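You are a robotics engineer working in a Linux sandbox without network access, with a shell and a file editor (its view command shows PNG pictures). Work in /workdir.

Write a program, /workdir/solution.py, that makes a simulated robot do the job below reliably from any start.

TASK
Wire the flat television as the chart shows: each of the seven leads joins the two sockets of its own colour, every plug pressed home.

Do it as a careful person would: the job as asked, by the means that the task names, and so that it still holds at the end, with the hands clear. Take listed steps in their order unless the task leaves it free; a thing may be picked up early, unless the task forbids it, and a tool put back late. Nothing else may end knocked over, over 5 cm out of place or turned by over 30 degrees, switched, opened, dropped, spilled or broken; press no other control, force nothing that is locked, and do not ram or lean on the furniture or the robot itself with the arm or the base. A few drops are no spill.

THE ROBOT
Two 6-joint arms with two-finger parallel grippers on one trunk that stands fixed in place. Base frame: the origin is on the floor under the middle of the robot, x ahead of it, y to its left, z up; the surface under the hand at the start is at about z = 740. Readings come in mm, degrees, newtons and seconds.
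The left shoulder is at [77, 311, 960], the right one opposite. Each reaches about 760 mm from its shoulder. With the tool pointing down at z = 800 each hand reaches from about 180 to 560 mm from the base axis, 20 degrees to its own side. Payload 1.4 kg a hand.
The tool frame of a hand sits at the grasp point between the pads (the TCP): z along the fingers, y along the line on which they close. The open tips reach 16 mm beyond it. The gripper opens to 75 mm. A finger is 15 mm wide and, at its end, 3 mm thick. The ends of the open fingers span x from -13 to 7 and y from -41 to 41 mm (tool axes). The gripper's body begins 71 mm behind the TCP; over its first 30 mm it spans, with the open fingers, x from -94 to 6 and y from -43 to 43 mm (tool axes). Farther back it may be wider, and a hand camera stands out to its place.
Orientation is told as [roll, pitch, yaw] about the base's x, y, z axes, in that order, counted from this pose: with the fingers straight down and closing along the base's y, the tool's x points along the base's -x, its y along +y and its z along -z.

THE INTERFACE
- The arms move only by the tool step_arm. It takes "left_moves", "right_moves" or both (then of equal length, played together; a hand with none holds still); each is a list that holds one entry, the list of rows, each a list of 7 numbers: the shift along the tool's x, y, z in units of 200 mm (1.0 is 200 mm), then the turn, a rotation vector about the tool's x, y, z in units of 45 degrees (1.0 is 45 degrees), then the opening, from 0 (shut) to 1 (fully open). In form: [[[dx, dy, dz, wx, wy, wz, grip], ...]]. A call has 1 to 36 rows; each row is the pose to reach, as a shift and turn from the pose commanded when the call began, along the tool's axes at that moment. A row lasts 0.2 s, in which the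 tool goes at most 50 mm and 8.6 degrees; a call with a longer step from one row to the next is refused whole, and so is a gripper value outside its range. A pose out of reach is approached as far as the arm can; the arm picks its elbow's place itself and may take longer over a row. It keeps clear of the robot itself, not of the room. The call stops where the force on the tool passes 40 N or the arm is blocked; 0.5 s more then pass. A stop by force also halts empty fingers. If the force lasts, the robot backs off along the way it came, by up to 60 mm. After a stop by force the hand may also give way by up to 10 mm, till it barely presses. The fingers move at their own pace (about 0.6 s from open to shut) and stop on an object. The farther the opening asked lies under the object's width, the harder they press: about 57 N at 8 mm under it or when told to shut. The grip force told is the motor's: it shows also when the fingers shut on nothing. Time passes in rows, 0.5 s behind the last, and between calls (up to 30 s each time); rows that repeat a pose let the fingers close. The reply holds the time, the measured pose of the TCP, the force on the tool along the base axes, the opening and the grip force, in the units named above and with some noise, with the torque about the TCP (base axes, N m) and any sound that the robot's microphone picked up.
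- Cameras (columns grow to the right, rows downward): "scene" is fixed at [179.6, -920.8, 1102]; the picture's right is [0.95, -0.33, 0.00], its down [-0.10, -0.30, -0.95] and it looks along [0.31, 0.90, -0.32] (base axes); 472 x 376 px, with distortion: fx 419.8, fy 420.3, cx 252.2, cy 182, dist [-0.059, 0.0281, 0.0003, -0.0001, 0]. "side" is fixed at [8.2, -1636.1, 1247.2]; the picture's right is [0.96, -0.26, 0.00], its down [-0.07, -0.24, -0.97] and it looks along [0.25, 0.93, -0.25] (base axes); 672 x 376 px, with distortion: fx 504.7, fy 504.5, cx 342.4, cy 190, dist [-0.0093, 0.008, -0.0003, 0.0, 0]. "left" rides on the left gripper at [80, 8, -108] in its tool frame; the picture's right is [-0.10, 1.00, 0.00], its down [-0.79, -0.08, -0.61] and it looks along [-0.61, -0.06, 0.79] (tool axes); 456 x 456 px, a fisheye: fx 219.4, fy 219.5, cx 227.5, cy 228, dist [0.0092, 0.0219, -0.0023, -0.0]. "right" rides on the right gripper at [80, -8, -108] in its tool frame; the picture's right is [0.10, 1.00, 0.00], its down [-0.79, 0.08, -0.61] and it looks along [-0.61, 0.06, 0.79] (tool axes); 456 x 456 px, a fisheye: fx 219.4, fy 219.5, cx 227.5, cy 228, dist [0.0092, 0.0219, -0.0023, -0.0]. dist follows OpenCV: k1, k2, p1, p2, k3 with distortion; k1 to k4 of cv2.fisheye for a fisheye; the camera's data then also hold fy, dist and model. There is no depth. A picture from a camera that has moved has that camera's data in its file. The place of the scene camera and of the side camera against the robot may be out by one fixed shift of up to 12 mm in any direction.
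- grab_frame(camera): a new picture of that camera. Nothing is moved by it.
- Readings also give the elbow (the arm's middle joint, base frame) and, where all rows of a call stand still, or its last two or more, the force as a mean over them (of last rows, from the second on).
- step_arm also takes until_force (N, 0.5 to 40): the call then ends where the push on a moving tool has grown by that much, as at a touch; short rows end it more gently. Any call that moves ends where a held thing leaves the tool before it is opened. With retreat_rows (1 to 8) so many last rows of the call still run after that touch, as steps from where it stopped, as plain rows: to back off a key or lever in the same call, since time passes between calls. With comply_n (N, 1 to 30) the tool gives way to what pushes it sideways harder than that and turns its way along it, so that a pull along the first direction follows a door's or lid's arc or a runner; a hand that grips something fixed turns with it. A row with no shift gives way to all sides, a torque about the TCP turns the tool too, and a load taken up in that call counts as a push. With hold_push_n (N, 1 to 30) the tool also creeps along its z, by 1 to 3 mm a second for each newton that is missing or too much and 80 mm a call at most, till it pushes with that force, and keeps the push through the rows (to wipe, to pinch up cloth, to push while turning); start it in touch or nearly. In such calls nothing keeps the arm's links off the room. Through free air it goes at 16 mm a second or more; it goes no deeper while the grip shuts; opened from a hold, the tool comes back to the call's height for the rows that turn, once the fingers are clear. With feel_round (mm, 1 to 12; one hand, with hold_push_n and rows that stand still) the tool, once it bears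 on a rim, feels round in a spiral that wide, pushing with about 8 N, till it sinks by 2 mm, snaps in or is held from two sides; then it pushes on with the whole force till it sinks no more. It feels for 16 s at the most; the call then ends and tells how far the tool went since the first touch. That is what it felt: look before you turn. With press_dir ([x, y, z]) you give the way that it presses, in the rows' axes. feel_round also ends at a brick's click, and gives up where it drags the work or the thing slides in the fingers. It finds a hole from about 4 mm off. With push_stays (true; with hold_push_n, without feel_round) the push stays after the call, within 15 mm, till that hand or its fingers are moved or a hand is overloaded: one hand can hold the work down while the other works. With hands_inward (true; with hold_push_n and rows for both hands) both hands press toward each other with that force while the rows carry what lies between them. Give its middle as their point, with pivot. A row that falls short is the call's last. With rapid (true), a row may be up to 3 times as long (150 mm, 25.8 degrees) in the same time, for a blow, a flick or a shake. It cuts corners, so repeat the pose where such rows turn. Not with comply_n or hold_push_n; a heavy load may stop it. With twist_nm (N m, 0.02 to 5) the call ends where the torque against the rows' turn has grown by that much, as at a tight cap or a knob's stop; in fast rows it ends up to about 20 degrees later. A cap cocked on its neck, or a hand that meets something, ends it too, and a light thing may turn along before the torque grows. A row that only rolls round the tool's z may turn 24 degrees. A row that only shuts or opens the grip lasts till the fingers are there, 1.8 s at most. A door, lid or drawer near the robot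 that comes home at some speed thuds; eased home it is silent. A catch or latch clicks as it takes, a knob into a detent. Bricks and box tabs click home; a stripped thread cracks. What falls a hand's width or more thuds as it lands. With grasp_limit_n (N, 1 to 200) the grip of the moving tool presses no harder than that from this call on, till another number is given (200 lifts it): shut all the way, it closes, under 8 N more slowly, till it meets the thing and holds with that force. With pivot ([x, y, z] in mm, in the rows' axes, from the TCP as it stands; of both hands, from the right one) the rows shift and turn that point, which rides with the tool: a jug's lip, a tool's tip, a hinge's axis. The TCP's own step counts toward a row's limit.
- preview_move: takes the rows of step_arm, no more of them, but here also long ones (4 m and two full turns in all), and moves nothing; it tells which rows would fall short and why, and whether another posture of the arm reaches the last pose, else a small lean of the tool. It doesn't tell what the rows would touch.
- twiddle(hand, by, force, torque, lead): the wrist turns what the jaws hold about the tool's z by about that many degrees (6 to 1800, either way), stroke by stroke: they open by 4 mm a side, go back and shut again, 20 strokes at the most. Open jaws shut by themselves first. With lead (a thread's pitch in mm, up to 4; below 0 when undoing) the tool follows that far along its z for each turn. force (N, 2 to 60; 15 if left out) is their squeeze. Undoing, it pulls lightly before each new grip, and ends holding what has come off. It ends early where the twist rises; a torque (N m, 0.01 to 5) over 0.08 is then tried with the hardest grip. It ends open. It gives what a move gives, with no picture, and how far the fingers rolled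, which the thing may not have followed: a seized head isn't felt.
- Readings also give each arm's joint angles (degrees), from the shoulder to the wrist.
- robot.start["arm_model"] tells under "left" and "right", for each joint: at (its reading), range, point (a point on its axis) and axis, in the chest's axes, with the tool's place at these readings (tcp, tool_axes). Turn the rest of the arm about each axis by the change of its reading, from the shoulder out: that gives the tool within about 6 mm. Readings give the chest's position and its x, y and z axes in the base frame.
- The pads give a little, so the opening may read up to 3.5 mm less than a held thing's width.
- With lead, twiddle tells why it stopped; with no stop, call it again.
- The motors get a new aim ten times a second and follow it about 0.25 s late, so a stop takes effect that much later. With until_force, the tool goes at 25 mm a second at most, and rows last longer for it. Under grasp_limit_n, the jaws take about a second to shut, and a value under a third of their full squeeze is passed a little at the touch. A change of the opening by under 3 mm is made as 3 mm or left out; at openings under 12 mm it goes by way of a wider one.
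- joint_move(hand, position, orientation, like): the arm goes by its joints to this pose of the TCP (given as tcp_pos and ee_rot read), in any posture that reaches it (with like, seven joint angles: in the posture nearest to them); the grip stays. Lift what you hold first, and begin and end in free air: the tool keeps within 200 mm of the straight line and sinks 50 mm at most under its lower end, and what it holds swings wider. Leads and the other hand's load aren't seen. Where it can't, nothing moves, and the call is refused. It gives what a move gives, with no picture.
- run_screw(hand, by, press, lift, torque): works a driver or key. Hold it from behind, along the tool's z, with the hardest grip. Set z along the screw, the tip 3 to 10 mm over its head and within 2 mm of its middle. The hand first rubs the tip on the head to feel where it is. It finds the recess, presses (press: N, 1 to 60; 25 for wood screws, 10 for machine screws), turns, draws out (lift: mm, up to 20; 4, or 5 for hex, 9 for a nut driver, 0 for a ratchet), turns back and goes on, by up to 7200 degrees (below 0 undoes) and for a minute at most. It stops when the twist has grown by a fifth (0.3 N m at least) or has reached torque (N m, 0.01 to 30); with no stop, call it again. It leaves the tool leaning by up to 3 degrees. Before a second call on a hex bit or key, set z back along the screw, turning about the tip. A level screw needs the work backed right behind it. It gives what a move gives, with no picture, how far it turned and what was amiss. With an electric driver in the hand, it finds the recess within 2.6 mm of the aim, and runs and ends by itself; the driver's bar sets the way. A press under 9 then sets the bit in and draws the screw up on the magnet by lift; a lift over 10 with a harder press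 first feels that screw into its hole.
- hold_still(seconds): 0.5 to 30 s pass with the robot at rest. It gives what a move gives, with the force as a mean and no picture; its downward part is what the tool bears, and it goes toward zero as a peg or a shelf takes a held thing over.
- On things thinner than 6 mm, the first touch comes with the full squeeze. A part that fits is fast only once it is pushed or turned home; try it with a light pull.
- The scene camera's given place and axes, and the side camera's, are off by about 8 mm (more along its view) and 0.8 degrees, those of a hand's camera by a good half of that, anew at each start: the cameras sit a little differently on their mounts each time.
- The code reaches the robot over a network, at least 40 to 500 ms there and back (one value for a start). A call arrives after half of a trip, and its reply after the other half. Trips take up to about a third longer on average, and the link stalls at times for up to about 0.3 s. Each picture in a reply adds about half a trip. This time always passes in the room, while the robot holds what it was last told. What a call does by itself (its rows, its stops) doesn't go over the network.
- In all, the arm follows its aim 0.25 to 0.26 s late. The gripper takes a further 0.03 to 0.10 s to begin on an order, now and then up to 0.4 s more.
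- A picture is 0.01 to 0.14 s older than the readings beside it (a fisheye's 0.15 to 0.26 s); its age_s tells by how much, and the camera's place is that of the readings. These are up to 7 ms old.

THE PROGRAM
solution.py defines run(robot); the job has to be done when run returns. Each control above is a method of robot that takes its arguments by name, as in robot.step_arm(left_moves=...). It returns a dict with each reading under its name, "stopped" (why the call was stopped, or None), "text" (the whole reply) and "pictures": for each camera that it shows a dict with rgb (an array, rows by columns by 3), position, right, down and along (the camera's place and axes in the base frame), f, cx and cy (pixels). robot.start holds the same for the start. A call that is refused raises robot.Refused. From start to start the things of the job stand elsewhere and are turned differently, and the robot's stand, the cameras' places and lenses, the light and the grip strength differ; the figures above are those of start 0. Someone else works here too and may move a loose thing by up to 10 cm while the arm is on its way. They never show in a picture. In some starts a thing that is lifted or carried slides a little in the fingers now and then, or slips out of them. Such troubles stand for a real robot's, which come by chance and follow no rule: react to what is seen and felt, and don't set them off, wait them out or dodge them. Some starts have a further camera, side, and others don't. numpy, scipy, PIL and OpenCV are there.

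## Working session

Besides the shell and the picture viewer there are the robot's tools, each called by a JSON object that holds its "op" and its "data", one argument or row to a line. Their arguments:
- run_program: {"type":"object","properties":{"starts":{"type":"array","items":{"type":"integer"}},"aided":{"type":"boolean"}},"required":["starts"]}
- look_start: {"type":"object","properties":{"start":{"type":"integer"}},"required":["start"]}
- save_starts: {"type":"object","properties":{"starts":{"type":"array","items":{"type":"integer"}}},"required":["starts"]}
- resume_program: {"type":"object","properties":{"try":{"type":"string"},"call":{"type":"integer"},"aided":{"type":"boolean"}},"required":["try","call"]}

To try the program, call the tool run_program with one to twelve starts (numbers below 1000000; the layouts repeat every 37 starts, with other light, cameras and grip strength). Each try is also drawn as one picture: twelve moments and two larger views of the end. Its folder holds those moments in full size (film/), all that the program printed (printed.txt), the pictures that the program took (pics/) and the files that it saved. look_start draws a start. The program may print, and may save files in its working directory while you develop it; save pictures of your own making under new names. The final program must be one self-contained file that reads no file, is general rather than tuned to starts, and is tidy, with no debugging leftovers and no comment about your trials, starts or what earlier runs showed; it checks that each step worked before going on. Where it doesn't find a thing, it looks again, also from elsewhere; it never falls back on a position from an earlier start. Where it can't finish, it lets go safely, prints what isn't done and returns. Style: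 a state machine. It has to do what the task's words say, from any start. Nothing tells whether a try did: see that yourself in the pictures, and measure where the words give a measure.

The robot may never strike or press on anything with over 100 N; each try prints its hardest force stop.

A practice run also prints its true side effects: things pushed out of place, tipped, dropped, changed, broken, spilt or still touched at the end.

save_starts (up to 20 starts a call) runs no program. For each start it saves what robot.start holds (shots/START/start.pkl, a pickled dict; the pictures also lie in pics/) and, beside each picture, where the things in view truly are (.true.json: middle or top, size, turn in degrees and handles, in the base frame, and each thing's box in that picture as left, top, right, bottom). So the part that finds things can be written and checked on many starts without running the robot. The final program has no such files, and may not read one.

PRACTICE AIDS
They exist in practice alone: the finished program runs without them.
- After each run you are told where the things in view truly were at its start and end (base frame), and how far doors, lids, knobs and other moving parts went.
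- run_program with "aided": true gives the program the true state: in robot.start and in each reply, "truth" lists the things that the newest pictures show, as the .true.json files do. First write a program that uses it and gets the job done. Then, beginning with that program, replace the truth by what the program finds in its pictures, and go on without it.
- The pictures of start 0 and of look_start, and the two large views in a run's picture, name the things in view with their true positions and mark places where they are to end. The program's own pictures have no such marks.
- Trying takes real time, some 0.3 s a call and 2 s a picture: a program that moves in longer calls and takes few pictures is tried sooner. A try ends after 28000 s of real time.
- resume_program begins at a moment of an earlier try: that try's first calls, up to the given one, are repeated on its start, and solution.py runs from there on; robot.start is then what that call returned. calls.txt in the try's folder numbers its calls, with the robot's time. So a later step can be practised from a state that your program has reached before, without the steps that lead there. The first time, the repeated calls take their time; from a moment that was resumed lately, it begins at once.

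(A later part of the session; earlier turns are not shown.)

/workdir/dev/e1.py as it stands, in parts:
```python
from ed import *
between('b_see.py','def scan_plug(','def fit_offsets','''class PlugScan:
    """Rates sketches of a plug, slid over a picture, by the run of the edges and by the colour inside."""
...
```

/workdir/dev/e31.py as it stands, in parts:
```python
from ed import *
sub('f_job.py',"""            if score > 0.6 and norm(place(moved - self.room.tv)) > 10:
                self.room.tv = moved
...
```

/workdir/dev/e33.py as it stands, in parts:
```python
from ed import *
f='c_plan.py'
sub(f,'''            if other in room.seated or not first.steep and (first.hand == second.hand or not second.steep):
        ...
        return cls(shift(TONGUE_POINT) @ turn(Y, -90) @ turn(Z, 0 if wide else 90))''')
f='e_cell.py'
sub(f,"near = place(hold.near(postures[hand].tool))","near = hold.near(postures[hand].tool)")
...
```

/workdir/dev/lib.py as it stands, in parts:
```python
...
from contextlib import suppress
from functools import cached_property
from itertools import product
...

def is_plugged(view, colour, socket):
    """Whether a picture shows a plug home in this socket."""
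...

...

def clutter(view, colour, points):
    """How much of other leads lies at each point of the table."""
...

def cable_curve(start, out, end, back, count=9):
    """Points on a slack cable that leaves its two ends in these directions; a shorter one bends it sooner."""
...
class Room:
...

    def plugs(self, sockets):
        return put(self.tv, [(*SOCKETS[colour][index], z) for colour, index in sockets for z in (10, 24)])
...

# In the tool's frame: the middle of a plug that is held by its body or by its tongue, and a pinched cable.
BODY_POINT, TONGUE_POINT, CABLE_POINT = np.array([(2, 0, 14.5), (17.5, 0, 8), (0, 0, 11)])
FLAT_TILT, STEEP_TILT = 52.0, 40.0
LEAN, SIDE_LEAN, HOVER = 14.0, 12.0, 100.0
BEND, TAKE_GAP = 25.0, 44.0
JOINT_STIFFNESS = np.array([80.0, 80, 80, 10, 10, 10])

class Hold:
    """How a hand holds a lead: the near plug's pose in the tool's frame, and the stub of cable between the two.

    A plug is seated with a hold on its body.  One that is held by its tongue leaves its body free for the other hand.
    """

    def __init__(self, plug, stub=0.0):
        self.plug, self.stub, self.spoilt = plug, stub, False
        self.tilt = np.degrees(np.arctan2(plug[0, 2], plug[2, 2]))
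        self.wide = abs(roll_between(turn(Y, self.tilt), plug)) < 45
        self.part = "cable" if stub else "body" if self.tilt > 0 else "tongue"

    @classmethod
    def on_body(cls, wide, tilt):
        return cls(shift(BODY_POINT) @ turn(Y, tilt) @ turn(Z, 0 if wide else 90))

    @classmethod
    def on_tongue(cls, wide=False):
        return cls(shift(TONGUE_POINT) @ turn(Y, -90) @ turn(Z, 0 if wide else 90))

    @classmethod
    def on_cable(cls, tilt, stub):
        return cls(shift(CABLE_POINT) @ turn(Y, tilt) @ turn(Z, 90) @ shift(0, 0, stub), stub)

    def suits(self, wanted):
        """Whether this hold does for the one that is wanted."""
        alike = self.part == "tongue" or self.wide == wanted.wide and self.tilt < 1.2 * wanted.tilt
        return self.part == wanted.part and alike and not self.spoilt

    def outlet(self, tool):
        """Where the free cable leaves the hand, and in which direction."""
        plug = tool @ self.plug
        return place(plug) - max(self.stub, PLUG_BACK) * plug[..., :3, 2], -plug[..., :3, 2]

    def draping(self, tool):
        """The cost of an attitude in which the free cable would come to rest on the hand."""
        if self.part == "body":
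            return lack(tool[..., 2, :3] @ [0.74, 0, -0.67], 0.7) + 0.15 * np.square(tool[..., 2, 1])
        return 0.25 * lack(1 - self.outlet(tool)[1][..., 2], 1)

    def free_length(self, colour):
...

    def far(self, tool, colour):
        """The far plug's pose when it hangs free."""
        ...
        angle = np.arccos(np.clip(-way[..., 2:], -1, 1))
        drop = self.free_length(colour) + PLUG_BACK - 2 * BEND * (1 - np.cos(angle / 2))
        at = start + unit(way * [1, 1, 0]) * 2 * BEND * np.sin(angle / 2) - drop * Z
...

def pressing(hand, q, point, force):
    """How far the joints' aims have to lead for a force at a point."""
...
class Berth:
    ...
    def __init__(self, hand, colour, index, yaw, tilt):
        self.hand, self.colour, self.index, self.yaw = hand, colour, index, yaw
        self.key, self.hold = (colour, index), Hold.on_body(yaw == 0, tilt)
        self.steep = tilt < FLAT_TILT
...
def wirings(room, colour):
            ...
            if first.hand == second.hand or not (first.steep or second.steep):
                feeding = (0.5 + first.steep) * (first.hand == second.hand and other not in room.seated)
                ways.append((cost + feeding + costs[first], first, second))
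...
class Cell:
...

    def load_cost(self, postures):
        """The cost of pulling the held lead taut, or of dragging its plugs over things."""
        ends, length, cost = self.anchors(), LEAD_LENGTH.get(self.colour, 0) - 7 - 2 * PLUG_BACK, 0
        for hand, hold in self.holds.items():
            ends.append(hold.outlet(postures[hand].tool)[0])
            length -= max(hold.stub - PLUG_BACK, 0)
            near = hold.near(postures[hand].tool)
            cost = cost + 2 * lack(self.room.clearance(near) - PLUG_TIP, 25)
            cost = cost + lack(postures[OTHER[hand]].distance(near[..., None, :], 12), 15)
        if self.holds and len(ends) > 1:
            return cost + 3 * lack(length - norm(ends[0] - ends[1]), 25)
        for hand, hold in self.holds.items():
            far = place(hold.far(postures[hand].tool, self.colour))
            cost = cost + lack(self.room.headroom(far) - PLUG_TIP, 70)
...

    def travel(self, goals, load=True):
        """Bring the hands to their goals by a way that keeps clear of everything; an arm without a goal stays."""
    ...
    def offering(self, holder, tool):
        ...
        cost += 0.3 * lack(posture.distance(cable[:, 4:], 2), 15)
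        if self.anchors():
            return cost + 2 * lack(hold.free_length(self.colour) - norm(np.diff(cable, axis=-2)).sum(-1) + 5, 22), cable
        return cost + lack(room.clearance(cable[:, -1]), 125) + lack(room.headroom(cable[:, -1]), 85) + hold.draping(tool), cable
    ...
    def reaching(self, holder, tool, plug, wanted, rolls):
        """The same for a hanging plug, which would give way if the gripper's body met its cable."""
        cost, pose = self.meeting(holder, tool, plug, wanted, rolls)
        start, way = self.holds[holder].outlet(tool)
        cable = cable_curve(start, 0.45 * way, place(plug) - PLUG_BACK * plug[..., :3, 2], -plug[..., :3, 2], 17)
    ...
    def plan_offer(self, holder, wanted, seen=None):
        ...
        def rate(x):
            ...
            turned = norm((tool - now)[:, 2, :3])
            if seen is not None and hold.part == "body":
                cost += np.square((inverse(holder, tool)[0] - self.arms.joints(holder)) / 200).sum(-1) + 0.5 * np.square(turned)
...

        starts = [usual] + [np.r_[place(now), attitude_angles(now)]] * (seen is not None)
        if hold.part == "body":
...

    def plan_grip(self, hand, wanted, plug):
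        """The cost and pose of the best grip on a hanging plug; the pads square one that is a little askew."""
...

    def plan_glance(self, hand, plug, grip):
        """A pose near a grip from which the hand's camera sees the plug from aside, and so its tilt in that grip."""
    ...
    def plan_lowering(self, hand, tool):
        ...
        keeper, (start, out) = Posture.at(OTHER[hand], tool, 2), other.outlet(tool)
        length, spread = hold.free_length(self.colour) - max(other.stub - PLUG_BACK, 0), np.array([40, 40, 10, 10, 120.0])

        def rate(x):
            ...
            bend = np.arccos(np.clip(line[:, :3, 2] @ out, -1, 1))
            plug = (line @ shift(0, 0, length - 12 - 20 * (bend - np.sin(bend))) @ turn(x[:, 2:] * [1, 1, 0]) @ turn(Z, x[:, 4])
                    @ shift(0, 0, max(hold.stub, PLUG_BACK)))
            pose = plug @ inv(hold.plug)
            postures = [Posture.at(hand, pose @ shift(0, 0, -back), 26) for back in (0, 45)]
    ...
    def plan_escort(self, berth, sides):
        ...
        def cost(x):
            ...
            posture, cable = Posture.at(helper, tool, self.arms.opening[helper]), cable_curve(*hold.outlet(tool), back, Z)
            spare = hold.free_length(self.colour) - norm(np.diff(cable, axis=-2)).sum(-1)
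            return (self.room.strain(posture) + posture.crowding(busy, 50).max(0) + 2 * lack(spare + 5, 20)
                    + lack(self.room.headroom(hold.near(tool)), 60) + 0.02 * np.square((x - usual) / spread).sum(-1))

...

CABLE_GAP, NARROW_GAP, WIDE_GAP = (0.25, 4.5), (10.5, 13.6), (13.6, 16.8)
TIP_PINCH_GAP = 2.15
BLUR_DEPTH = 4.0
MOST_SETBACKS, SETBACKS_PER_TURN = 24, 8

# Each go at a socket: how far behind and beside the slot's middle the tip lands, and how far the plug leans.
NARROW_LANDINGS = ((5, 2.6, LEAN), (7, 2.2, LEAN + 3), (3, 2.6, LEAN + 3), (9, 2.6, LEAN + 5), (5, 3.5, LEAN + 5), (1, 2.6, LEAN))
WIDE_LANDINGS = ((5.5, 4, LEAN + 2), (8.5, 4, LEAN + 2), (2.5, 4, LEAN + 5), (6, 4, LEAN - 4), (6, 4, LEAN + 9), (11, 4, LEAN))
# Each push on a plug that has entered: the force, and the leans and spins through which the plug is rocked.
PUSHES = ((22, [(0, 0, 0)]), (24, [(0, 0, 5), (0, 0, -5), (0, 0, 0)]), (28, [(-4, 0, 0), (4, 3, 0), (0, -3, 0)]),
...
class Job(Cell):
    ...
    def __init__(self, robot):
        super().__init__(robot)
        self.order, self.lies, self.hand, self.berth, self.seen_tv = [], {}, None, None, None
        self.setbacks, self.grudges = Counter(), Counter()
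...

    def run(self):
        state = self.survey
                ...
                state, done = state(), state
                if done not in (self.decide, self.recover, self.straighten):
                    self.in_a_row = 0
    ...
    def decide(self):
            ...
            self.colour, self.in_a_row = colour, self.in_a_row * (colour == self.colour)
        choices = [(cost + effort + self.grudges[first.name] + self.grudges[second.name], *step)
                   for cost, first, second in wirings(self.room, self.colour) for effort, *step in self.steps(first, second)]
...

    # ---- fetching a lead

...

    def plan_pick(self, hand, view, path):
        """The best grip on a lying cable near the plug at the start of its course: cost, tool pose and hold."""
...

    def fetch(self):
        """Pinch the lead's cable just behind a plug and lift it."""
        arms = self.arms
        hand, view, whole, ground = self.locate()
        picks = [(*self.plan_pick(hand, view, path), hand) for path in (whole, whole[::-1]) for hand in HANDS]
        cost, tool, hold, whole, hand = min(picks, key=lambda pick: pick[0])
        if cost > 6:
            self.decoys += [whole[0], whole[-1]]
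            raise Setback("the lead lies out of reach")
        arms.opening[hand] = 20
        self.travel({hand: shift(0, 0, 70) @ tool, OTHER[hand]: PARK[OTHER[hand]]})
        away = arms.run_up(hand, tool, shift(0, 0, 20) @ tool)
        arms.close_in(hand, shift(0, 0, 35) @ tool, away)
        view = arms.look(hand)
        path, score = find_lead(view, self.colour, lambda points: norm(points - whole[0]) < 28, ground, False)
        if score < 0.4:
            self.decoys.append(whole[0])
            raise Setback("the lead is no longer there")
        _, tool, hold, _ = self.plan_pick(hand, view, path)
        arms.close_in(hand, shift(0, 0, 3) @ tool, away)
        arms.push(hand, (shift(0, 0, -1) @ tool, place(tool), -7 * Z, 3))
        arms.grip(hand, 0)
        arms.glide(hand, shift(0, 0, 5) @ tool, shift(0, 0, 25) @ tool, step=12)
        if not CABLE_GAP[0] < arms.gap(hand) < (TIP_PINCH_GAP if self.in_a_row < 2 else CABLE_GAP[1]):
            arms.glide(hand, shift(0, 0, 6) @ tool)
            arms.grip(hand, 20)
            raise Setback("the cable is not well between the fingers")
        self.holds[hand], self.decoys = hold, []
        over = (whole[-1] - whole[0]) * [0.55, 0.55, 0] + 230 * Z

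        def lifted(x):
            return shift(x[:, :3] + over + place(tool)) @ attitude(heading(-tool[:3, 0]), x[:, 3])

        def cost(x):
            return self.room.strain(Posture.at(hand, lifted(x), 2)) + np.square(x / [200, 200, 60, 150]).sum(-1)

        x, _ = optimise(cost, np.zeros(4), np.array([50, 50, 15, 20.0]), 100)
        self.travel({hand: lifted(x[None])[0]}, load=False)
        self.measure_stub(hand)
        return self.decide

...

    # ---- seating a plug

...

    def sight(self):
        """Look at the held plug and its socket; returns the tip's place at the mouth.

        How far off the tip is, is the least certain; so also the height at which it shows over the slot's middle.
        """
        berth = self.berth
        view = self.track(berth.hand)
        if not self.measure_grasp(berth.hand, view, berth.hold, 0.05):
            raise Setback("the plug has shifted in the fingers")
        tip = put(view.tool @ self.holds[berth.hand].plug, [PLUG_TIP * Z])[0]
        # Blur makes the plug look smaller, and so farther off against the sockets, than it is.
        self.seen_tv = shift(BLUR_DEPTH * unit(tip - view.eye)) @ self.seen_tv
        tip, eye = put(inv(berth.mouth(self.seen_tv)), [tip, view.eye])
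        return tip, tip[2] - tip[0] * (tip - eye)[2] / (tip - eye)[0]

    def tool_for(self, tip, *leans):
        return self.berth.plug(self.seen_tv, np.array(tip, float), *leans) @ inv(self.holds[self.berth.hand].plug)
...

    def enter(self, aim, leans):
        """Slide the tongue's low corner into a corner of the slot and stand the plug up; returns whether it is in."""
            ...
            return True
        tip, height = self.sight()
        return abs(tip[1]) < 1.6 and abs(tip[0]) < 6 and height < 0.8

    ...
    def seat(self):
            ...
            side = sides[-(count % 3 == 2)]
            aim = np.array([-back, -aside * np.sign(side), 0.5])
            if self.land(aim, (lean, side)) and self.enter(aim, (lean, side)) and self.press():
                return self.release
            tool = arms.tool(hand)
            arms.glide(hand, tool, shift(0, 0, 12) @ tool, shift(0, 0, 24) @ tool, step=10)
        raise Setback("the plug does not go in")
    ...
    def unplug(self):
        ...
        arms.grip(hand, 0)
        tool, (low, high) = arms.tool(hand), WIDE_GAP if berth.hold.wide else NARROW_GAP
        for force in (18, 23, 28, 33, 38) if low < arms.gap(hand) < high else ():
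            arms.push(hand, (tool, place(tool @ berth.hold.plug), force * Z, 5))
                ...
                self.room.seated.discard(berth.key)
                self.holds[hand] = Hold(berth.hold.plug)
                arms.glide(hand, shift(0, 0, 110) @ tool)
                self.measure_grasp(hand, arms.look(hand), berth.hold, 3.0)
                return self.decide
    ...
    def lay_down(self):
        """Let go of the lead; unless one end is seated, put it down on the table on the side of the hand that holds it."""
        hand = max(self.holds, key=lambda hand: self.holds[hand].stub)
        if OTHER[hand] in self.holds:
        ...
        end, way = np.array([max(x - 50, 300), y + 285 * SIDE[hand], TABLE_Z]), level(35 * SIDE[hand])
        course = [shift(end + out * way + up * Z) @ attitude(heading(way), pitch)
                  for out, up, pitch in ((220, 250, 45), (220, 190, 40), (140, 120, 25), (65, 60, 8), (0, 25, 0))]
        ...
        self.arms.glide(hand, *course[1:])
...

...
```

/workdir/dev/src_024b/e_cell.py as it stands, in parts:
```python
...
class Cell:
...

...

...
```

View /workdir/v/a.png

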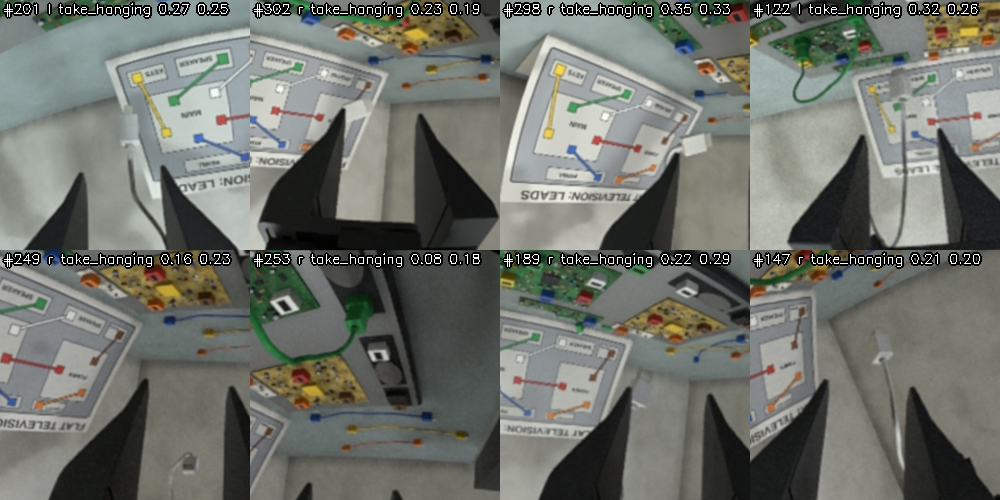

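```bash
cd /workdir && cat > dev/e34.py <<'EOF'
from ed import *
sub('a_base.py',"from functools import cached_property","from functools import cache, cached_property")
f='c_plan.py'
between(f,"# In the tool's frame: the middle of a plug","FLAT_TILT, STEEP_TILT","")
sub(f,"FLAT_TILT, STEEP_TILT = 52.0, 40.0","STEEP_TILT, FLAT_TILT, EASY_TILT, TONGUE_TILT = 40, 52, 74, -90")
between(f,"class Hold:","    def far(self",'''class Hold:
    """How a hand holds a plug: the plug's pose in the tool's frame, and the tilt of its axis against the fingers.

    A plug is seated with a hold on its body.  The other hand can take it from there by its tongue, and hand it back.
    """

    def __init__(self, plug, spoilt=False):
        self.plug, self.spoilt = plug, spoilt
        self.tilt = np.degrees(np.arctan2(plug[0, 2], plug[2, 2]))
        self.wide = abs(roll_between(turn(Y, self.tilt), plug)) < 45
        self.front = put(inv(plug), [FINGER[3]])[0, 2]
        self.part = "body" if 0 < self.tilt < 110 and self.front < 8.5 else "tongue" if self.tilt < 0 and self.front > 6.5 else None

    @classmethod
    @cache
    def usual(cls, wide, tilt):
        slant = abs(tilt - TONGUE_TILT)
        middle = (17.5 + slant / 10, 0, 8) if slant < 12 else (2, 0, np.interp(abs(tilt), (FLAT_TILT, 90), (14.5, 10.5)))
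        return cls(shift(middle) @ turn(Y, tilt) @ turn(Z, 0 if wide else 90))

    def suits(self, wanted, slack=0):
        """Whether this hold does for the one that is wanted."""
        *across, along = place(inv(wanted.plug) @ self.plug)
        if self.spoilt or self.part != wanted.part or norm(across) > 7 + slack:
            return False
        if self.part == "tongue":
            return self.front < 15
        return self.wide == wanted.wide and along < 6 + slack and 0.7 < self.tilt / wanted.tilt < 1.2 + slack / 20

    def fills(self, gap):
        """Whether the fingers' gap is what it should be with this hold."""
        low = (10 if self.wide else 4.2) if self.part == "tongue" else (13.6 if self.wide else 10.5)
        return low < gap < (16.8 if self.wide else 13.6)

    def outlet(self, tool):
        """Where the cable leaves the plug, and in which direction."""
        plug = tool @ self.plug
        return place(plug) - PLUG_BACK * plug[..., :3, 2], -plug[..., :3, 2]

    def draping(self, tool):
        """The cost of an attitude in which the cable has to bend far, or would come to rest on the hand."""
        up, angle = tool[..., 2, :3], np.radians(abs(self.tilt) - 10)
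        clear = up @ [np.sign(self.tilt) * np.cos(angle), 0, -np.sin(angle)] + np.clip((abs(self.tilt) - FLAT_TILT) / 55, 0, 0.7)
        return lack(clear, 0.7) + 0.15 * np.square(up[..., 1]) + 0.25 * lack(1 - self.outlet(tool)[1][..., 2], 1)

''')
sub(f,"drop = self.free_length(colour) + PLUG_BACK","drop = cable_length(colour) + PLUG_BACK")
sub(f,"def cable_curve(",'''def cable_length(colour):
    return LEAD_LENGTH[colour] - 7 - 2 * PLUG_BACK


def cable_curve(''')
sub(f,"def pressing(hand",'''@cache
def route(holds, wanted, anchored, hanging_effort, depth=5):
    """How the hands get from their holds to the wanted ones: the effort, and the first take on the way, if any.

    A take is (hand, hold, hanging): it takes the plug that hangs from the other hand, or the one in its fingers.
    """
    if all(not goal or hold and hold.suits(goal) for hold, goal in zip(holds, wanted)):
        return 0, None
    routes = [(np.inf, None)]
    for hand, own, offered, goal in zip(HANDS, holds, holds[::-1], wanted) if depth else ():
        takes, easy = [], Hold.usual(False, EASY_TILT)
        body = goal if goal and goal.part == "body" else easy
        if offered and offered.part:
            takes += [(0.2, body if offered.part == "tongue" else Hold.usual(False, TONGUE_TILT), None)]
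        if offered and not anchored:
            takes += [(0.35, easy, offered)] + [(hanging_effort, body, offered)] * bool(body.tilt > STEEP_TILT + 1)
        for effort, hold, kept in takes:
            rest = route((hold, kept)[::SIDE[hand]], wanted, anchored, hanging_effort, depth - 1)[0]
            routes.append((effort + 0.1 * bool(own) + rest, (hand, hold, bool(kept))))
    return min(routes, key=lambda way: way[0])


def pressing(hand''')
sub(f,"Hold.on_body(yaw == 0, tilt)","Hold.usual(yaw == 0, tilt)")
sub(f,"feeding = (0.5 + first.steep) *","feeding = (0.3 + 0.5 * first.steep) *")
sub(f,"    def plugs(self, sockets):",'''    def before_chart(self, eye, points):
        """How surely points show against the chart (0 to 1)."""
        x, y, _ = np.moveaxis(self.local(points), -1, 0)
        ahead, aside, _ = np.moveaxis(self.local(points) - self.local(eye), -1, 0)
        return ramp(np.abs(y + (230 - x) * aside / np.maximum(ahead, 1)), 380, 280)

    def plugs(self, sockets):''')

f='e_cell.py'
between(f,"    def load_cost(self","    def travel(self",'''    def load_cost(self, postures):
        """The cost of pulling the held lead taut, of catching it with the free hand, or of dragging it over things."""
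        ends, cost = self.anchors() + [hold.outlet(postures[hand].tool)[0] for hand, hold in self.holds.items()], 0
        if self.holds and len(ends) > 1:
            cost = 3 * lack(cable_length(self.colour) - norm(ends[0] - ends[1]), 25)
        if len(self.holds) == 1:
            hand, = self.holds
            cable = self.free_cable(hand, postures[hand].tool)[..., 3::3, :]
            cost += 0.5 * lack(postures[OTHER[hand]].distance(cable, 12), 15)
            cost += (len(ends) == 1) * lack(self.room.headroom(cable[..., -1, :]) - PLUG_BACK - PLUG_TIP, 70)
        return cost

''')
sub(f,"hold.free_length(self.colour) - norm(np.diff(cable, axis=-2)).sum(-1) + 5, 22)","cable_length(self.colour) - norm(np.diff(cable, axis=-2)).sum(-1) + 5, 22)")
sub(f,"spare = hold.free_length(self.colour) -","spare = cable_length(self.colour) -")
sub(f,"lack(self.room.headroom(hold.near(tool)), 60)","lack(self.room.headroom(place(tool @ hold.plug)), 60)")
sub(f,"length, spread = hold.free_length(self.colour) - max(other.stub - PLUG_BACK, 0),","length, spread = cable_length(self.colour),")
sub(f,'''            plug = (line @ shift(0, 0, length - 12 - 20 * (bend - np.sin(bend))) @ turn(x[:, 2:] * [1, 1, 0]) @ turn(Z, x[:, 4])
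                    @ shift(0, 0, max(hold.stub, PLUG_BACK)))
''','''            plug = (line @ shift(0, 0, length - 12 - 20 * (bend - np.sin(bend)))
                    @ turn(x[:, 2:] * [1, 1, 0]) @ turn(Z, x[:, 4]) @ shift(0, 0, PLUG_BACK))
''')
sub(f,'''        """The same for a hanging plug, which would give way if the gripper's body met its cable."""
        cost, pose = self.meeting(holder, tool, plug, wanted, rolls)
''','''        """The same for a hanging plug, which gives way if the gripper's body meets its cable."""
        cost, pose = self.meeting(holder, tool, plug, wanted, rolls)
        if self.colour == "white":
            cost += 0.3 * self.room.before_chart(put(pose, [CAMERA])[..., 0, :], place(plug))
''')
between(f,'''            if seen is not None and hold.part == "body":''',"            doubt = ",'''            if seen is not None:
                cost += np.square((inverse(holder, tool)[0] - self.arms.joints(holder)) / 250).sum(-1) + 0.3 * np.square(turned)
''')
between(f,"        starts = [usual] + [np.r_[place(now)","    def plan_grip",'''        if seen is not None:
            return best_of(rate, [np.r_[place(now), attitude_angles(now)]], spread, 200)
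        starts = [usual + [0, 0, 40, yaw * side, -5, roll * side] for yaw, roll in ((0, 0), (50, 110), (110, -70))]
        return best_of(rate, starts, spread, 100)

''')
sub(f,"    def plan_glance(self",'''    def plan_pick(self, hand, view, plug, wide, effort):
        """The cost, pose and hold of the best grip on a lying plug; effort(hand, hold) tells what a hold leaves to do."""
        room, tilts = self.room, np.r_[54:127:10, -100:-49:10]
        holds = [Hold.usual(wide, tilt) for tilt in tilts]
        flat = shift(place(plug)) @ turn(Z, heading(plug[:3, 2])) @ turn(Y, 90) @ turn(Z, 180 * (tilts > 0) + 90 * (not wide))
        tool = flat @ inv(np.array([hold.plug for hold in holds]))
        posture = Posture.at(hand, tool, PICK_GAP)
        fingers = put(tool, [(x, y, z) for x, _, z, _ in FINGER_BALLS[:6] for y in (-19, -15, -11, 11, 15, 19)])
        under = fingers * [1, 1, 0] + (plug[2, 3] - 2) * Z
        crowded = (clutter(view, self.colour, under) * ramp(fingers[..., 2] - plug[2, 3], 16, 4)).sum(-1)
        if room.off_tv(place(plug)) < 0:
            beside = posture.distance(put(room.tv, [(*xy, -5) for pair in SOCKETS.values() for xy in pair]), 11)
        else:
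            beside = (room.clearance(posture.balls, False) - RADII).min(-1)
        cost = (room.strain(posture, 12, FINGERS) + room.strain(Posture.at(hand, shift(0, 0, 60) @ tool, PICK_GAP))
                + 3 * lack(beside, 6) + np.tanh(crowded / 6) + np.square((np.abs(tilts) - 85) / 90)
                + [effort(hand, hold) for hold in holds])
        best = np.argmin(cost)
        return cost[best], tool[best], holds[best]

    def plan_glance(self''')
sub('c_plan.py',"BEND, TAKE_GAP = 25.0, 44.0","BEND, PICK_GAP, TAKE_GAP = 25.0, 26.0, 44.0")

f='f_job.py'
between(f,"CABLE_GAP, NARROW_GAP","MOST_SETBACKS,",'''EMPTY_GAP = 0.25
BLUR_DEPTH, TOUCH_HEIGHT = 4.0, 1.6
''')
between(f,"NARROW_LANDINGS = ","# Each push on a plug",'''NARROW_LANDINGS = ((5, 2.6, LEAN), (5, 3, LEAN), (1.5, 2.6, LEAN + 3), (8.5, 2.2, LEAN + 3), (5, 3.5, LEAN + 5), (-2, 2.6, LEAN))
WIDE_LANDINGS = ((5.5, 4, LEAN + 2), (5.5, 4, LEAN + 2), (2, 4, LEAN + 5), (9, 4, LEAN - 2), (6, 4, LEAN + 9), (-1, 4, LEAN))
''')
between(f,"        self.order, self.lies, self.hand","    def run(self)",'''        self.order, self.lies, self.fallen, self.decoys = [], {}, set(), []
        self.hand = self.wanted = self.berth = self.seen_tv = self.failed = None
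        self.setbacks, self.grudges, self.in_a_row = Counter(), Counter(), 0
        self.depth = dict.fromkeys(HANDS, BLUR_DEPTH)

''')
sub(f,"(self.decide, self.recover, self.straighten)","(self.decide, self.recover)")
between(f,"        choices = [(cost + effort + self.grudges","    # ---- fetching a lead",'''        ways = self.ways()
        if not self.holds:
            self.berth = ways[0][1]
            return self.unplug if self.anchors() else self.fetch
        cost, self.berth, take = self.best_way(self.holds, ways)
        if cost > ways[0][0] + 5:
            return self.lay_down
        if not take:
            return self.seat
        self.hand, self.wanted, hanging = take
        return self.take_hanging if hanging else self.take_over

    def waiting(self):
        return [colour for colour in self.order if not self.wired(colour) and self.setbacks[colour] < MOST_SETBACKS]

    def ways(self):
        """The ways to wire the lead at hand, from the cheapest on; berths at which something went wrong cost more."""
        return sorted(((cost + self.grudges[first.name] + self.grudges[second.name], first, second)
                       for cost, first, second in wirings(self.room, self.colour)), key=lambda way: way[0])[:40]

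    def best_way(self, holds, ways):
        """From these holds on: the least cost, the berth that is next to serve, and the take that comes before that."""
        choices, anchored = [], bool(self.anchors())
        for cost, first, second in ways:
            wanted = {second.hand: second.hold}
            if not anchored:
                wanted = {OTHER[first.hand]: Hold.usual(False, TONGUE_TILT), **wanted, first.hand: first.hold}
            effort, take = route(tuple(map(holds.get, HANDS)), tuple(map(wanted.get, HANDS)), anchored,
                                 0.4 + self.grudges[self.colour])
            choices.append((cost + effort, second if anchored else first, take))
        return min(choices, key=lambda choice: choice[0])

''')
between(f,"    def plan_pick(self","    # ---- seating a plug",'''    def fetch(self):
        """Pick the lead up by one of its plugs."""
        arms, ways = self.arms, self.ways()

        @cache
        def effort(hand, hold):
            return self.best_way({hand: hold}, ways)[0] - ways[0][0] + 0.1 * self.in_a_row * RANDOM.normal()

        _, view, whole, ground = self.locate()
        cost, tool, hold, hand, end = min(((*self.plan_pick(hand, view, lying_plug(path), False, effort), hand, path[0])
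                                           for path in (whole, whole[::-1]) for hand in HANDS), key=lambda pick: pick[0])
        if cost > 8:
            self.decoys += [whole[0], whole[-1]]
            raise Setback("the lead lies out of reach")
        arms.opening[hand] = PICK_GAP
        self.travel({hand: shift(0, 0, 40) @ tool @ shift(0, 0, -35), OTHER[hand]: PARK[OTHER[hand]]})
        arms.glide(hand, tool @ shift(0, 0, -45))
        view = arms.look(hand)
        path, score = find_lead(view, self.colour, lambda points: norm(points - end) < 28, ground, False)
        if score < 0.4:
            self.decoys.append(end)
            raise Setback("the lead is no longer there")
        lying = lying_plug(path)
        plug = self.spot(view, lying, (4, 4, 4, 5, 8, 45), height=lying[2, 3])
        plug = lying if plug is None else plug
        _, tool, self.wanted = self.plan_pick(hand, view, plug, abs(plug[2, 0]) > 0.75, effort)
        self.take(hand, plug, tool, height=lying[2, 3])
        arms.glide(hand, shift(0, 0, 30) @ arms.tool(hand), step=12)
        self.decoys = []
        over = place(tool) + (whole[0] + whole[-1] - 2 * end) * [0.55, 0.55, 0] + 260 * Z

        def rate(x):
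            lifted = shift(over + x[:, :3]) @ attitude(heading(-tool[:3, 0]), x[:, 3])
            return self.room.strain(Posture.at(hand, lifted, 13)) + np.square(x / [200, 200, 60, 150]).sum(-1), lifted

        self.travel({hand: best_of(rate, [np.zeros(4)], np.array([50, 50, 15, 20.0]), 100)[1]}, load=False)
        self.check_grasp(hand)
        return self.decide

    # ---- taking a plug

    def spot(self, view, plug, *spreads, plane=None, height=None):
        """The plug's pose in a picture, or None; it is sought more widely till it fits well.

        One picture hardly shows how far off it is, which the height of a lying plug helps to tell, nor how its axis
        tilts toward the camera, which the plane settles in which a picture from another side showed the axis.
        """
        score = 0.0
        for spread in spreads:
            if score < 0.62:
                fit, found = find_plug(view, self.colour, plug, spread)
                score, best = (found, fit) if found > score else (score, best if score else None)
        if score < 0.4:
            return None
        way, axis = unit(place(best) - view.eye), best[:3, 2]
        if height is not None:
            return shift(way * np.clip(height - best[2, 3], -4, 4) / way[2]) @ best
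        line = np.cross(axis_plane(view, best), 0 * Z if plane is None else plane)
        if norm(line) > 0.4:
            tilt = turn(np.cross(axis, unit(line) * np.sign(line @ axis)), np.degrees(1))
            return frame((tilt @ best)[:3, :3], place(best))
        return best

    def take(self, hand, plug, goal, hanging=False, **hints):
        """Steer the open fingers to the wanted grip by pictures taken on the way, and shut them."""
        arms, wanted, target, unseen = self.arms, self.wanted, place(plug), 0
        for back in (26, 12, 0, 0, 0, 0):
            better = self.plan_grip(hand, wanted, plug)[1] if hanging and back else goal
            if norm(untwist(inv(goal) @ better)[3:]) < 30:
                goal = better
            if back or norm(place(plug) - target) < 9:
                target = place(plug)
            elif hanging:
                # The gripper's body has met the cable; laid flatter, it stands back from it.
                goal = goal @ turn(Y, -3)
            goal = frame(goal[:3, :3], target) @ shift(-place(wanted.plug))
            if inverse(hand, goal)[1] < 2:
                raise Setback("the plug is out of reach")
            arms.close_in(hand, goal @ shift(0, 0, -back), arms.run_up(hand, goal, goal @ shift(0, 0, -16)))
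            spreads = ((6, 6, 5, 3, 3, 12 + back / 2), (12, 12, 9, 9, 9, 30)) if hanging else ((5, 5, 4, 2, 2, 4),)
            seen = self.spot(arms.look(hand), plug, *spreads, **hints)
            plug, unseen = (plug, unseen + 1) if seen is None else (seen, unseen)
            miss = norm(place(inv(arms.tool(hand)) @ plug - wanted.plug) / [2, 3, 2.5])
            if not back and miss < 1.2:
                break
        if miss > 3.5 or unseen > 2 and hanging:
            raise Setback("the fingers do not get round the plug")
        hold = Hold(inv(arms.tool(hand)) @ plug)
        arms.grip(hand, 0)
        if not wanted.fills(arms.gap(hand)):
            self.let_go(hand, TAKE_GAP if self.holds else PICK_GAP)
            raise Setback("the plug is not well between the fingers")
        self.holds[hand] = Hold(shift(place(hold.plug) * [1, 0, 1]) @ turn(Y, hold.tilt) @ turn(Z, 0 if wanted.wide else 90))
        if len(self.holds) > 1 and not (self.measure_grasp(hand, arms.look(hand), 1.0) and self.holds[hand].suits(wanted)):
            self.let_go(hand, TAKE_GAP)
            raise Setback("the plug sits badly in the fingers")

    def measure_grasp(self, hand, view, doubt):
        """Find how the plug sits in the fingers; returns whether it was made out.

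        Its distance from the camera and its tilt show poorly, so they only change as far as they are in doubt.
        """
        hold, tilt = self.holds[hand], doubt ** 2 / 3
        spread = (doubt, 0.5, 2, 0.7, tilt, 0.7) if hold.wide else (0.5, doubt, 2, tilt, 0.7, 0.7)
        prior = view.tool @ shift(place(hold.plug) * [1, 0, 1]) @ turn(Y, hold.tilt) @ turn(Z, 0 if hold.wide else 90)
        plug, found = find_plug(view, self.colour, prior, spread)
        if doubt < 1 and (found < 0.3 or norm(place(plug) - place(prior)) > 2):
            return self.measure_grasp(hand, view, 3.0)
        if found > 0.25:
            self.holds[hand] = Hold(inv(view.tool) @ plug, hold.spoilt)
        return found > 0.25

    def check_grasp(self, hand):
        """See whether a plug that was carried is still in the fingers, and how it sits now."""
        if self.arms.gap(hand) < 4:
            raise Setback("the plug has slipped out of the fingers")
        self.measure_grasp(hand, self.arms.look(hand), 0.7)

    def let_go(self, hand, opening):
        """Open a hand and draw it back."""
        self.holds.pop(hand, None)
        if self.arms.opening[hand] != opening:
            self.arms.grip(hand, opening)
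        tool = self.arms.tool(hand)
        self.arms.glide(hand, tool @ shift(0, 0, -20), tool @ shift(0, 0, -45), step=15)

    def lower(self, hand, tool=None):
        """Let one hand's end of the lead down till it hangs from the other hand, which goes to this pose."""
        if tool is None:
            tool = self.plan_offer(OTHER[hand], Hold.usual(False, EASY_TILT))[1]
        self.travel({OTHER[hand]: tool, hand: self.plan_lowering(hand, tool)})
        self.let_go(hand, TAKE_GAP)
        self.setbacks[self.colour] += 0.5

    def take_hanging(self):
        """A hand takes the plug that hangs from the other hand, which turns it till it can be gripped."""
        arms, hand, wanted, seen = self.arms, self.hand, self.wanted, None
        wide, close = [(18, 18, 18, 14, 14, 60), (30, 30, 30, 25, 25, 60)], [(8, 8, 6, 8, 8, 25), (16, 16, 14, 18, 18, 60)]
        for limit in np.arange(0.8, 1.7, 0.1):
            cost, tool, plug, grip = self.plan_offer(OTHER[hand], wanted, seen)
            if cost > 5:
                break
            if hand in self.holds:
                self.lower(hand, tool)
            arms.opening[hand] = TAKE_GAP
            self.travel({OTHER[hand]: tool, hand: grip @ shift(0, 0, -70)})
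            arms.call("hold_still", seconds=1.5)
            view = arms.look(hand)
            seen = self.spot(view, plug, *wide)
            if seen is None:
                self.travel({hand: self.plan_glance(hand, plug, grip)})
                view = arms.look(hand)
                seen = self.spot(view, plug, *wide)
            if seen is None:
                raise Setback("the hanging plug is not to be seen")
            cost, grip = self.plan_grip(hand, wanted, seen)
            if cost > limit + 0.2:
                continue
            stations = [self.plan_glance(hand, seen, grip)] * bool(abs(axis_plane(view, seen) @ grip[:3, 1]) > 0.75)
            for station in [*stations, grip @ shift(0, 0, -45)]:
                plane = axis_plane(view, seen)
                self.travel({hand: station})
                view = arms.look(hand)
                better = self.spot(view, seen, *close, plane=plane)
                seen = seen if better is None else better
            cost, grip = self.plan_grip(hand, wanted, seen)
            if cost < limit and norm(untwist(inv(arms.tool(hand)) @ grip)[3:]) < 35:
                self.take(hand, seen, grip, True, plane=plane)
                return self.decide
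        raise Setback("the hands cannot meet at the hanging plug")

    def take_over(self):
        """A hand takes the plug out of the other hand's fingers."""
        arms, hand, giver = self.arms, self.hand, OTHER[self.hand]
        if hand in self.holds:
            self.lower(hand)
        cost, tool, grip = self.plan_pass(giver, self.wanted)
        if cost > 5:
            raise Setback("the hands cannot meet at the held plug")
        arms.opening[hand] = PASS_GAP
        self.travel({giver: tool, hand: grip @ shift(0, 0, -55)})
        self.check_grasp(giver)
        held = arms.tool(giver) @ self.holds[giver].plug
        grip = min((held @ turn(Z, roll) @ inv(self.wanted.plug) for roll in (0, 180)), key=lambda pose: np.abs(pose - grip).sum())
        plug = self.spot(arms.look(hand), held, (6, 6, 6, 3, 3, 4), (12, 12, 12, 6, 6, 8))
        self.take(hand, held if plug is None else plug, grip)
        self.let_go(giver, PICK_GAP)
        self.check_grasp(hand)
        return self.decide

''')
sub('c_plan.py',"BEND, PICK_GAP, TAKE_GAP = 25.0, 26.0, 44.0","BEND, PICK_GAP, PASS_GAP, TAKE_GAP = 25.0, 26.0, 36.0, 44.0")
sub('b_see.py',"def is_plugged(view",'''def axis_plane(view, plug):
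    """The normal of the plane in which a picture shows a plug's axis to lie."""
    return unit(np.cross(place(plug) - view.eye, plug[:3, 2]))


def is_plugged(view''')
sub('b_see.py',"def clutter(view",'''def lying_plug(path):
    """The pose of the plug at the start of a lead's course, if it lies on a narrow face."""
    return shift(path[0] + 4 * Z) @ turn(Z, heading(path[0] - path[4])) @ turn(Y, 90) @ turn(Z, 90)


def clutter(view''')
between(f,"    def sight(self):","    def tool_for",'''    def sight(self):
        """Look at the held plug and its socket; returns the tip's place at the mouth, and the line of sight to it."""
        berth, hand = self.berth, self.berth.hand
        view = self.track(hand)
        if not (self.measure_grasp(hand, view, 0.05) and self.holds[hand].suits(berth.hold, 3)):
            raise Setback("the plug has shifted in the fingers")
        tip = put(view.tool @ self.holds[hand].plug, [PLUG_TIP * Z])[0]
        # Blur makes the plug look smaller, and so farther off against the sockets, than it is.
        self.seen_tv = shift(self.depth[hand] * unit(tip - view.eye)) @ self.seen_tv
        tip, eye = put(inv(berth.mouth(self.seen_tv)), [tip, view.eye])
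        return tip, unit(tip - eye)

''')
sub(f,'''    def enter(self, aim, leans):''','''    def feel(self, aim, leans):
        """Touch the mouth, which tells how far from the camera the tip truly is; returns whether it has landed well."""
        hand = self.berth.hand
        self.bear((aim, leans, (1, np.sign(leans[1]), -6), 2))
        tip, way = self.sight()
        error = np.clip((tip[2] - TOUCH_HEIGHT) / way[2], -7, 7)
        self.depth[hand] = np.clip(self.depth[hand] + 0.8 * error, BLUR_DEPTH - 9, BLUR_DEPTH + 9)
        if abs(error) < 2.5:
            return True
        self.arms.glide(hand, self.tool_for(aim + 16 * Z, *leans), step=10)
        self.sight()
        return self.land(aim, leans)

    def enter(self, aim, leans):''')
sub(f,'''        tip, height = self.sight()
        return abs(tip[1]) < 1.6 and abs(tip[0]) < 6 and height < 0.8''','''        tip, way = self.sight()
        return abs(tip[1]) < 1.6 and abs(tip[0]) < 8 and tip[2] - tip[0] * way[2] / way[0] < 0.8''')
sub(f,'''            aim = np.array([-back, -aside * np.sign(side), 0.5])
            if self.land(aim, (lean, side)) and self.enter(aim, (lean, side)) and self.press():''','''            go = np.array([-back, -aside * np.sign(side), 0.5]), (lean, side)
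            if self.land(*go) and (count % 3 != 1 or self.feel(*go)) and self.enter(*go) and self.press():''')
sub(f,'''        tool, (low, high) = arms.tool(hand), WIDE_GAP if berth.hold.wide else NARROW_GAP
        for force in (18, 23, 28, 33, 38) if low < arms.gap(hand) < high else ():''','''        tool = arms.tool(hand)
        for force in (18, 23, 28, 33, 38) if berth.hold.fills(arms.gap(hand)) else ():''')
sub(f,'''                self.holds[hand] = Hold(berth.hold.plug)
''','''                self.holds[hand] = berth.hold
''')
sub(f,"self.measure_grasp(hand, arms.look(hand), berth.hold, 3.0)","self.measure_grasp(hand, arms.look(hand), 3.0)")
between(f,"        hand = max(self.holds, key=lambda hand: self.holds[hand].stub)","        if self.anchors():",'''        hand = max(self.holds, key=self.arms.gap)
        if OTHER[hand] in self.holds:
            self.lower(OTHER[hand])
''')
between(f,"        course = [shift(end + out * way","        self.travel({hand: course[0]",'''        outs = np.array([220, 220, 140, 65, 0])
        outs = outs if self.holds[hand].tilt > 0 else 220 - outs
        course = [shift(end + out * way + up * Z) @ attitude(heading(way), 0.18 * out) for out, up in zip(outs, (270, 210, 140, 70, 25))]
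''')
between(f,"        if failed in (self.take_stub, self.straighten)","    def inspect(self)",'''        if failed == self.take_over and len(self.holds) == 2 and norm(place(arms.tool("left") - arms.tool("right"))) < 50:
            self.let_go(min(HANDS, key=lambda hand: (arms.gap(hand) > 4, hand != self.hand)), PASS_GAP)
        for hand in HANDS:
            tool = arms.tool(hand)
            if hand in self.holds and arms.gap(hand) < EMPTY_GAP:
                del self.holds[hand]
                self.lies[self.colour] = self.room.ground(place(tool))
                self.fallen.add(self.colour)
            if failed == self.seat and arms.heard["snap"] and hand == self.berth.hand:
                return self.release
            if hand not in self.holds and arms.opening[hand] < 20:
                arms.grip(hand, 26)
            if self.room.clearance(place(tool)) < 45:
                self.rise(hand)
            elif hand not in self.holds and failed not in (self.fetch, self.recover):
                arms.glide(hand, tool @ shift(0, 0, -45))
        if failed in (self.take_hanging, self.take_over, self.seat, self.unplug):
            self.grudges[self.berth.name] += 0.25
        if failed == self.take_hanging:
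            self.grudges[self.colour] += 0.2
        for hand, hold in self.holds.items():
            if arms.gap(hand) < 4:
                self.holds[hand] = Hold(shift(30 * hold.plug[:3, 2]) @ hold.plug @ shift(0, 0, -60), True)
                self.holds[hand].part = None
            elif failed == self.seat and hand == self.berth.hand and self.in_a_row >= 2:
                self.holds[hand] = Hold(hold.plug, True)
        if self.holds and (self.in_a_row >= (6 if self.anchors() else 4) or self.setbacks[self.colour] >= MOST_SETBACKS):
            return self.lay_down
        return self.decide

''')
EOF
cd dev && python e34.py && cd .. && cat src/[a-w]_*.py > dev/lib.py && python -m pyflakes dev/lib.py; grep -n "stub\|free_length\|on_cable\|on_plug" src/*.py
```

```text
python3.13: No module named pyflakes
```

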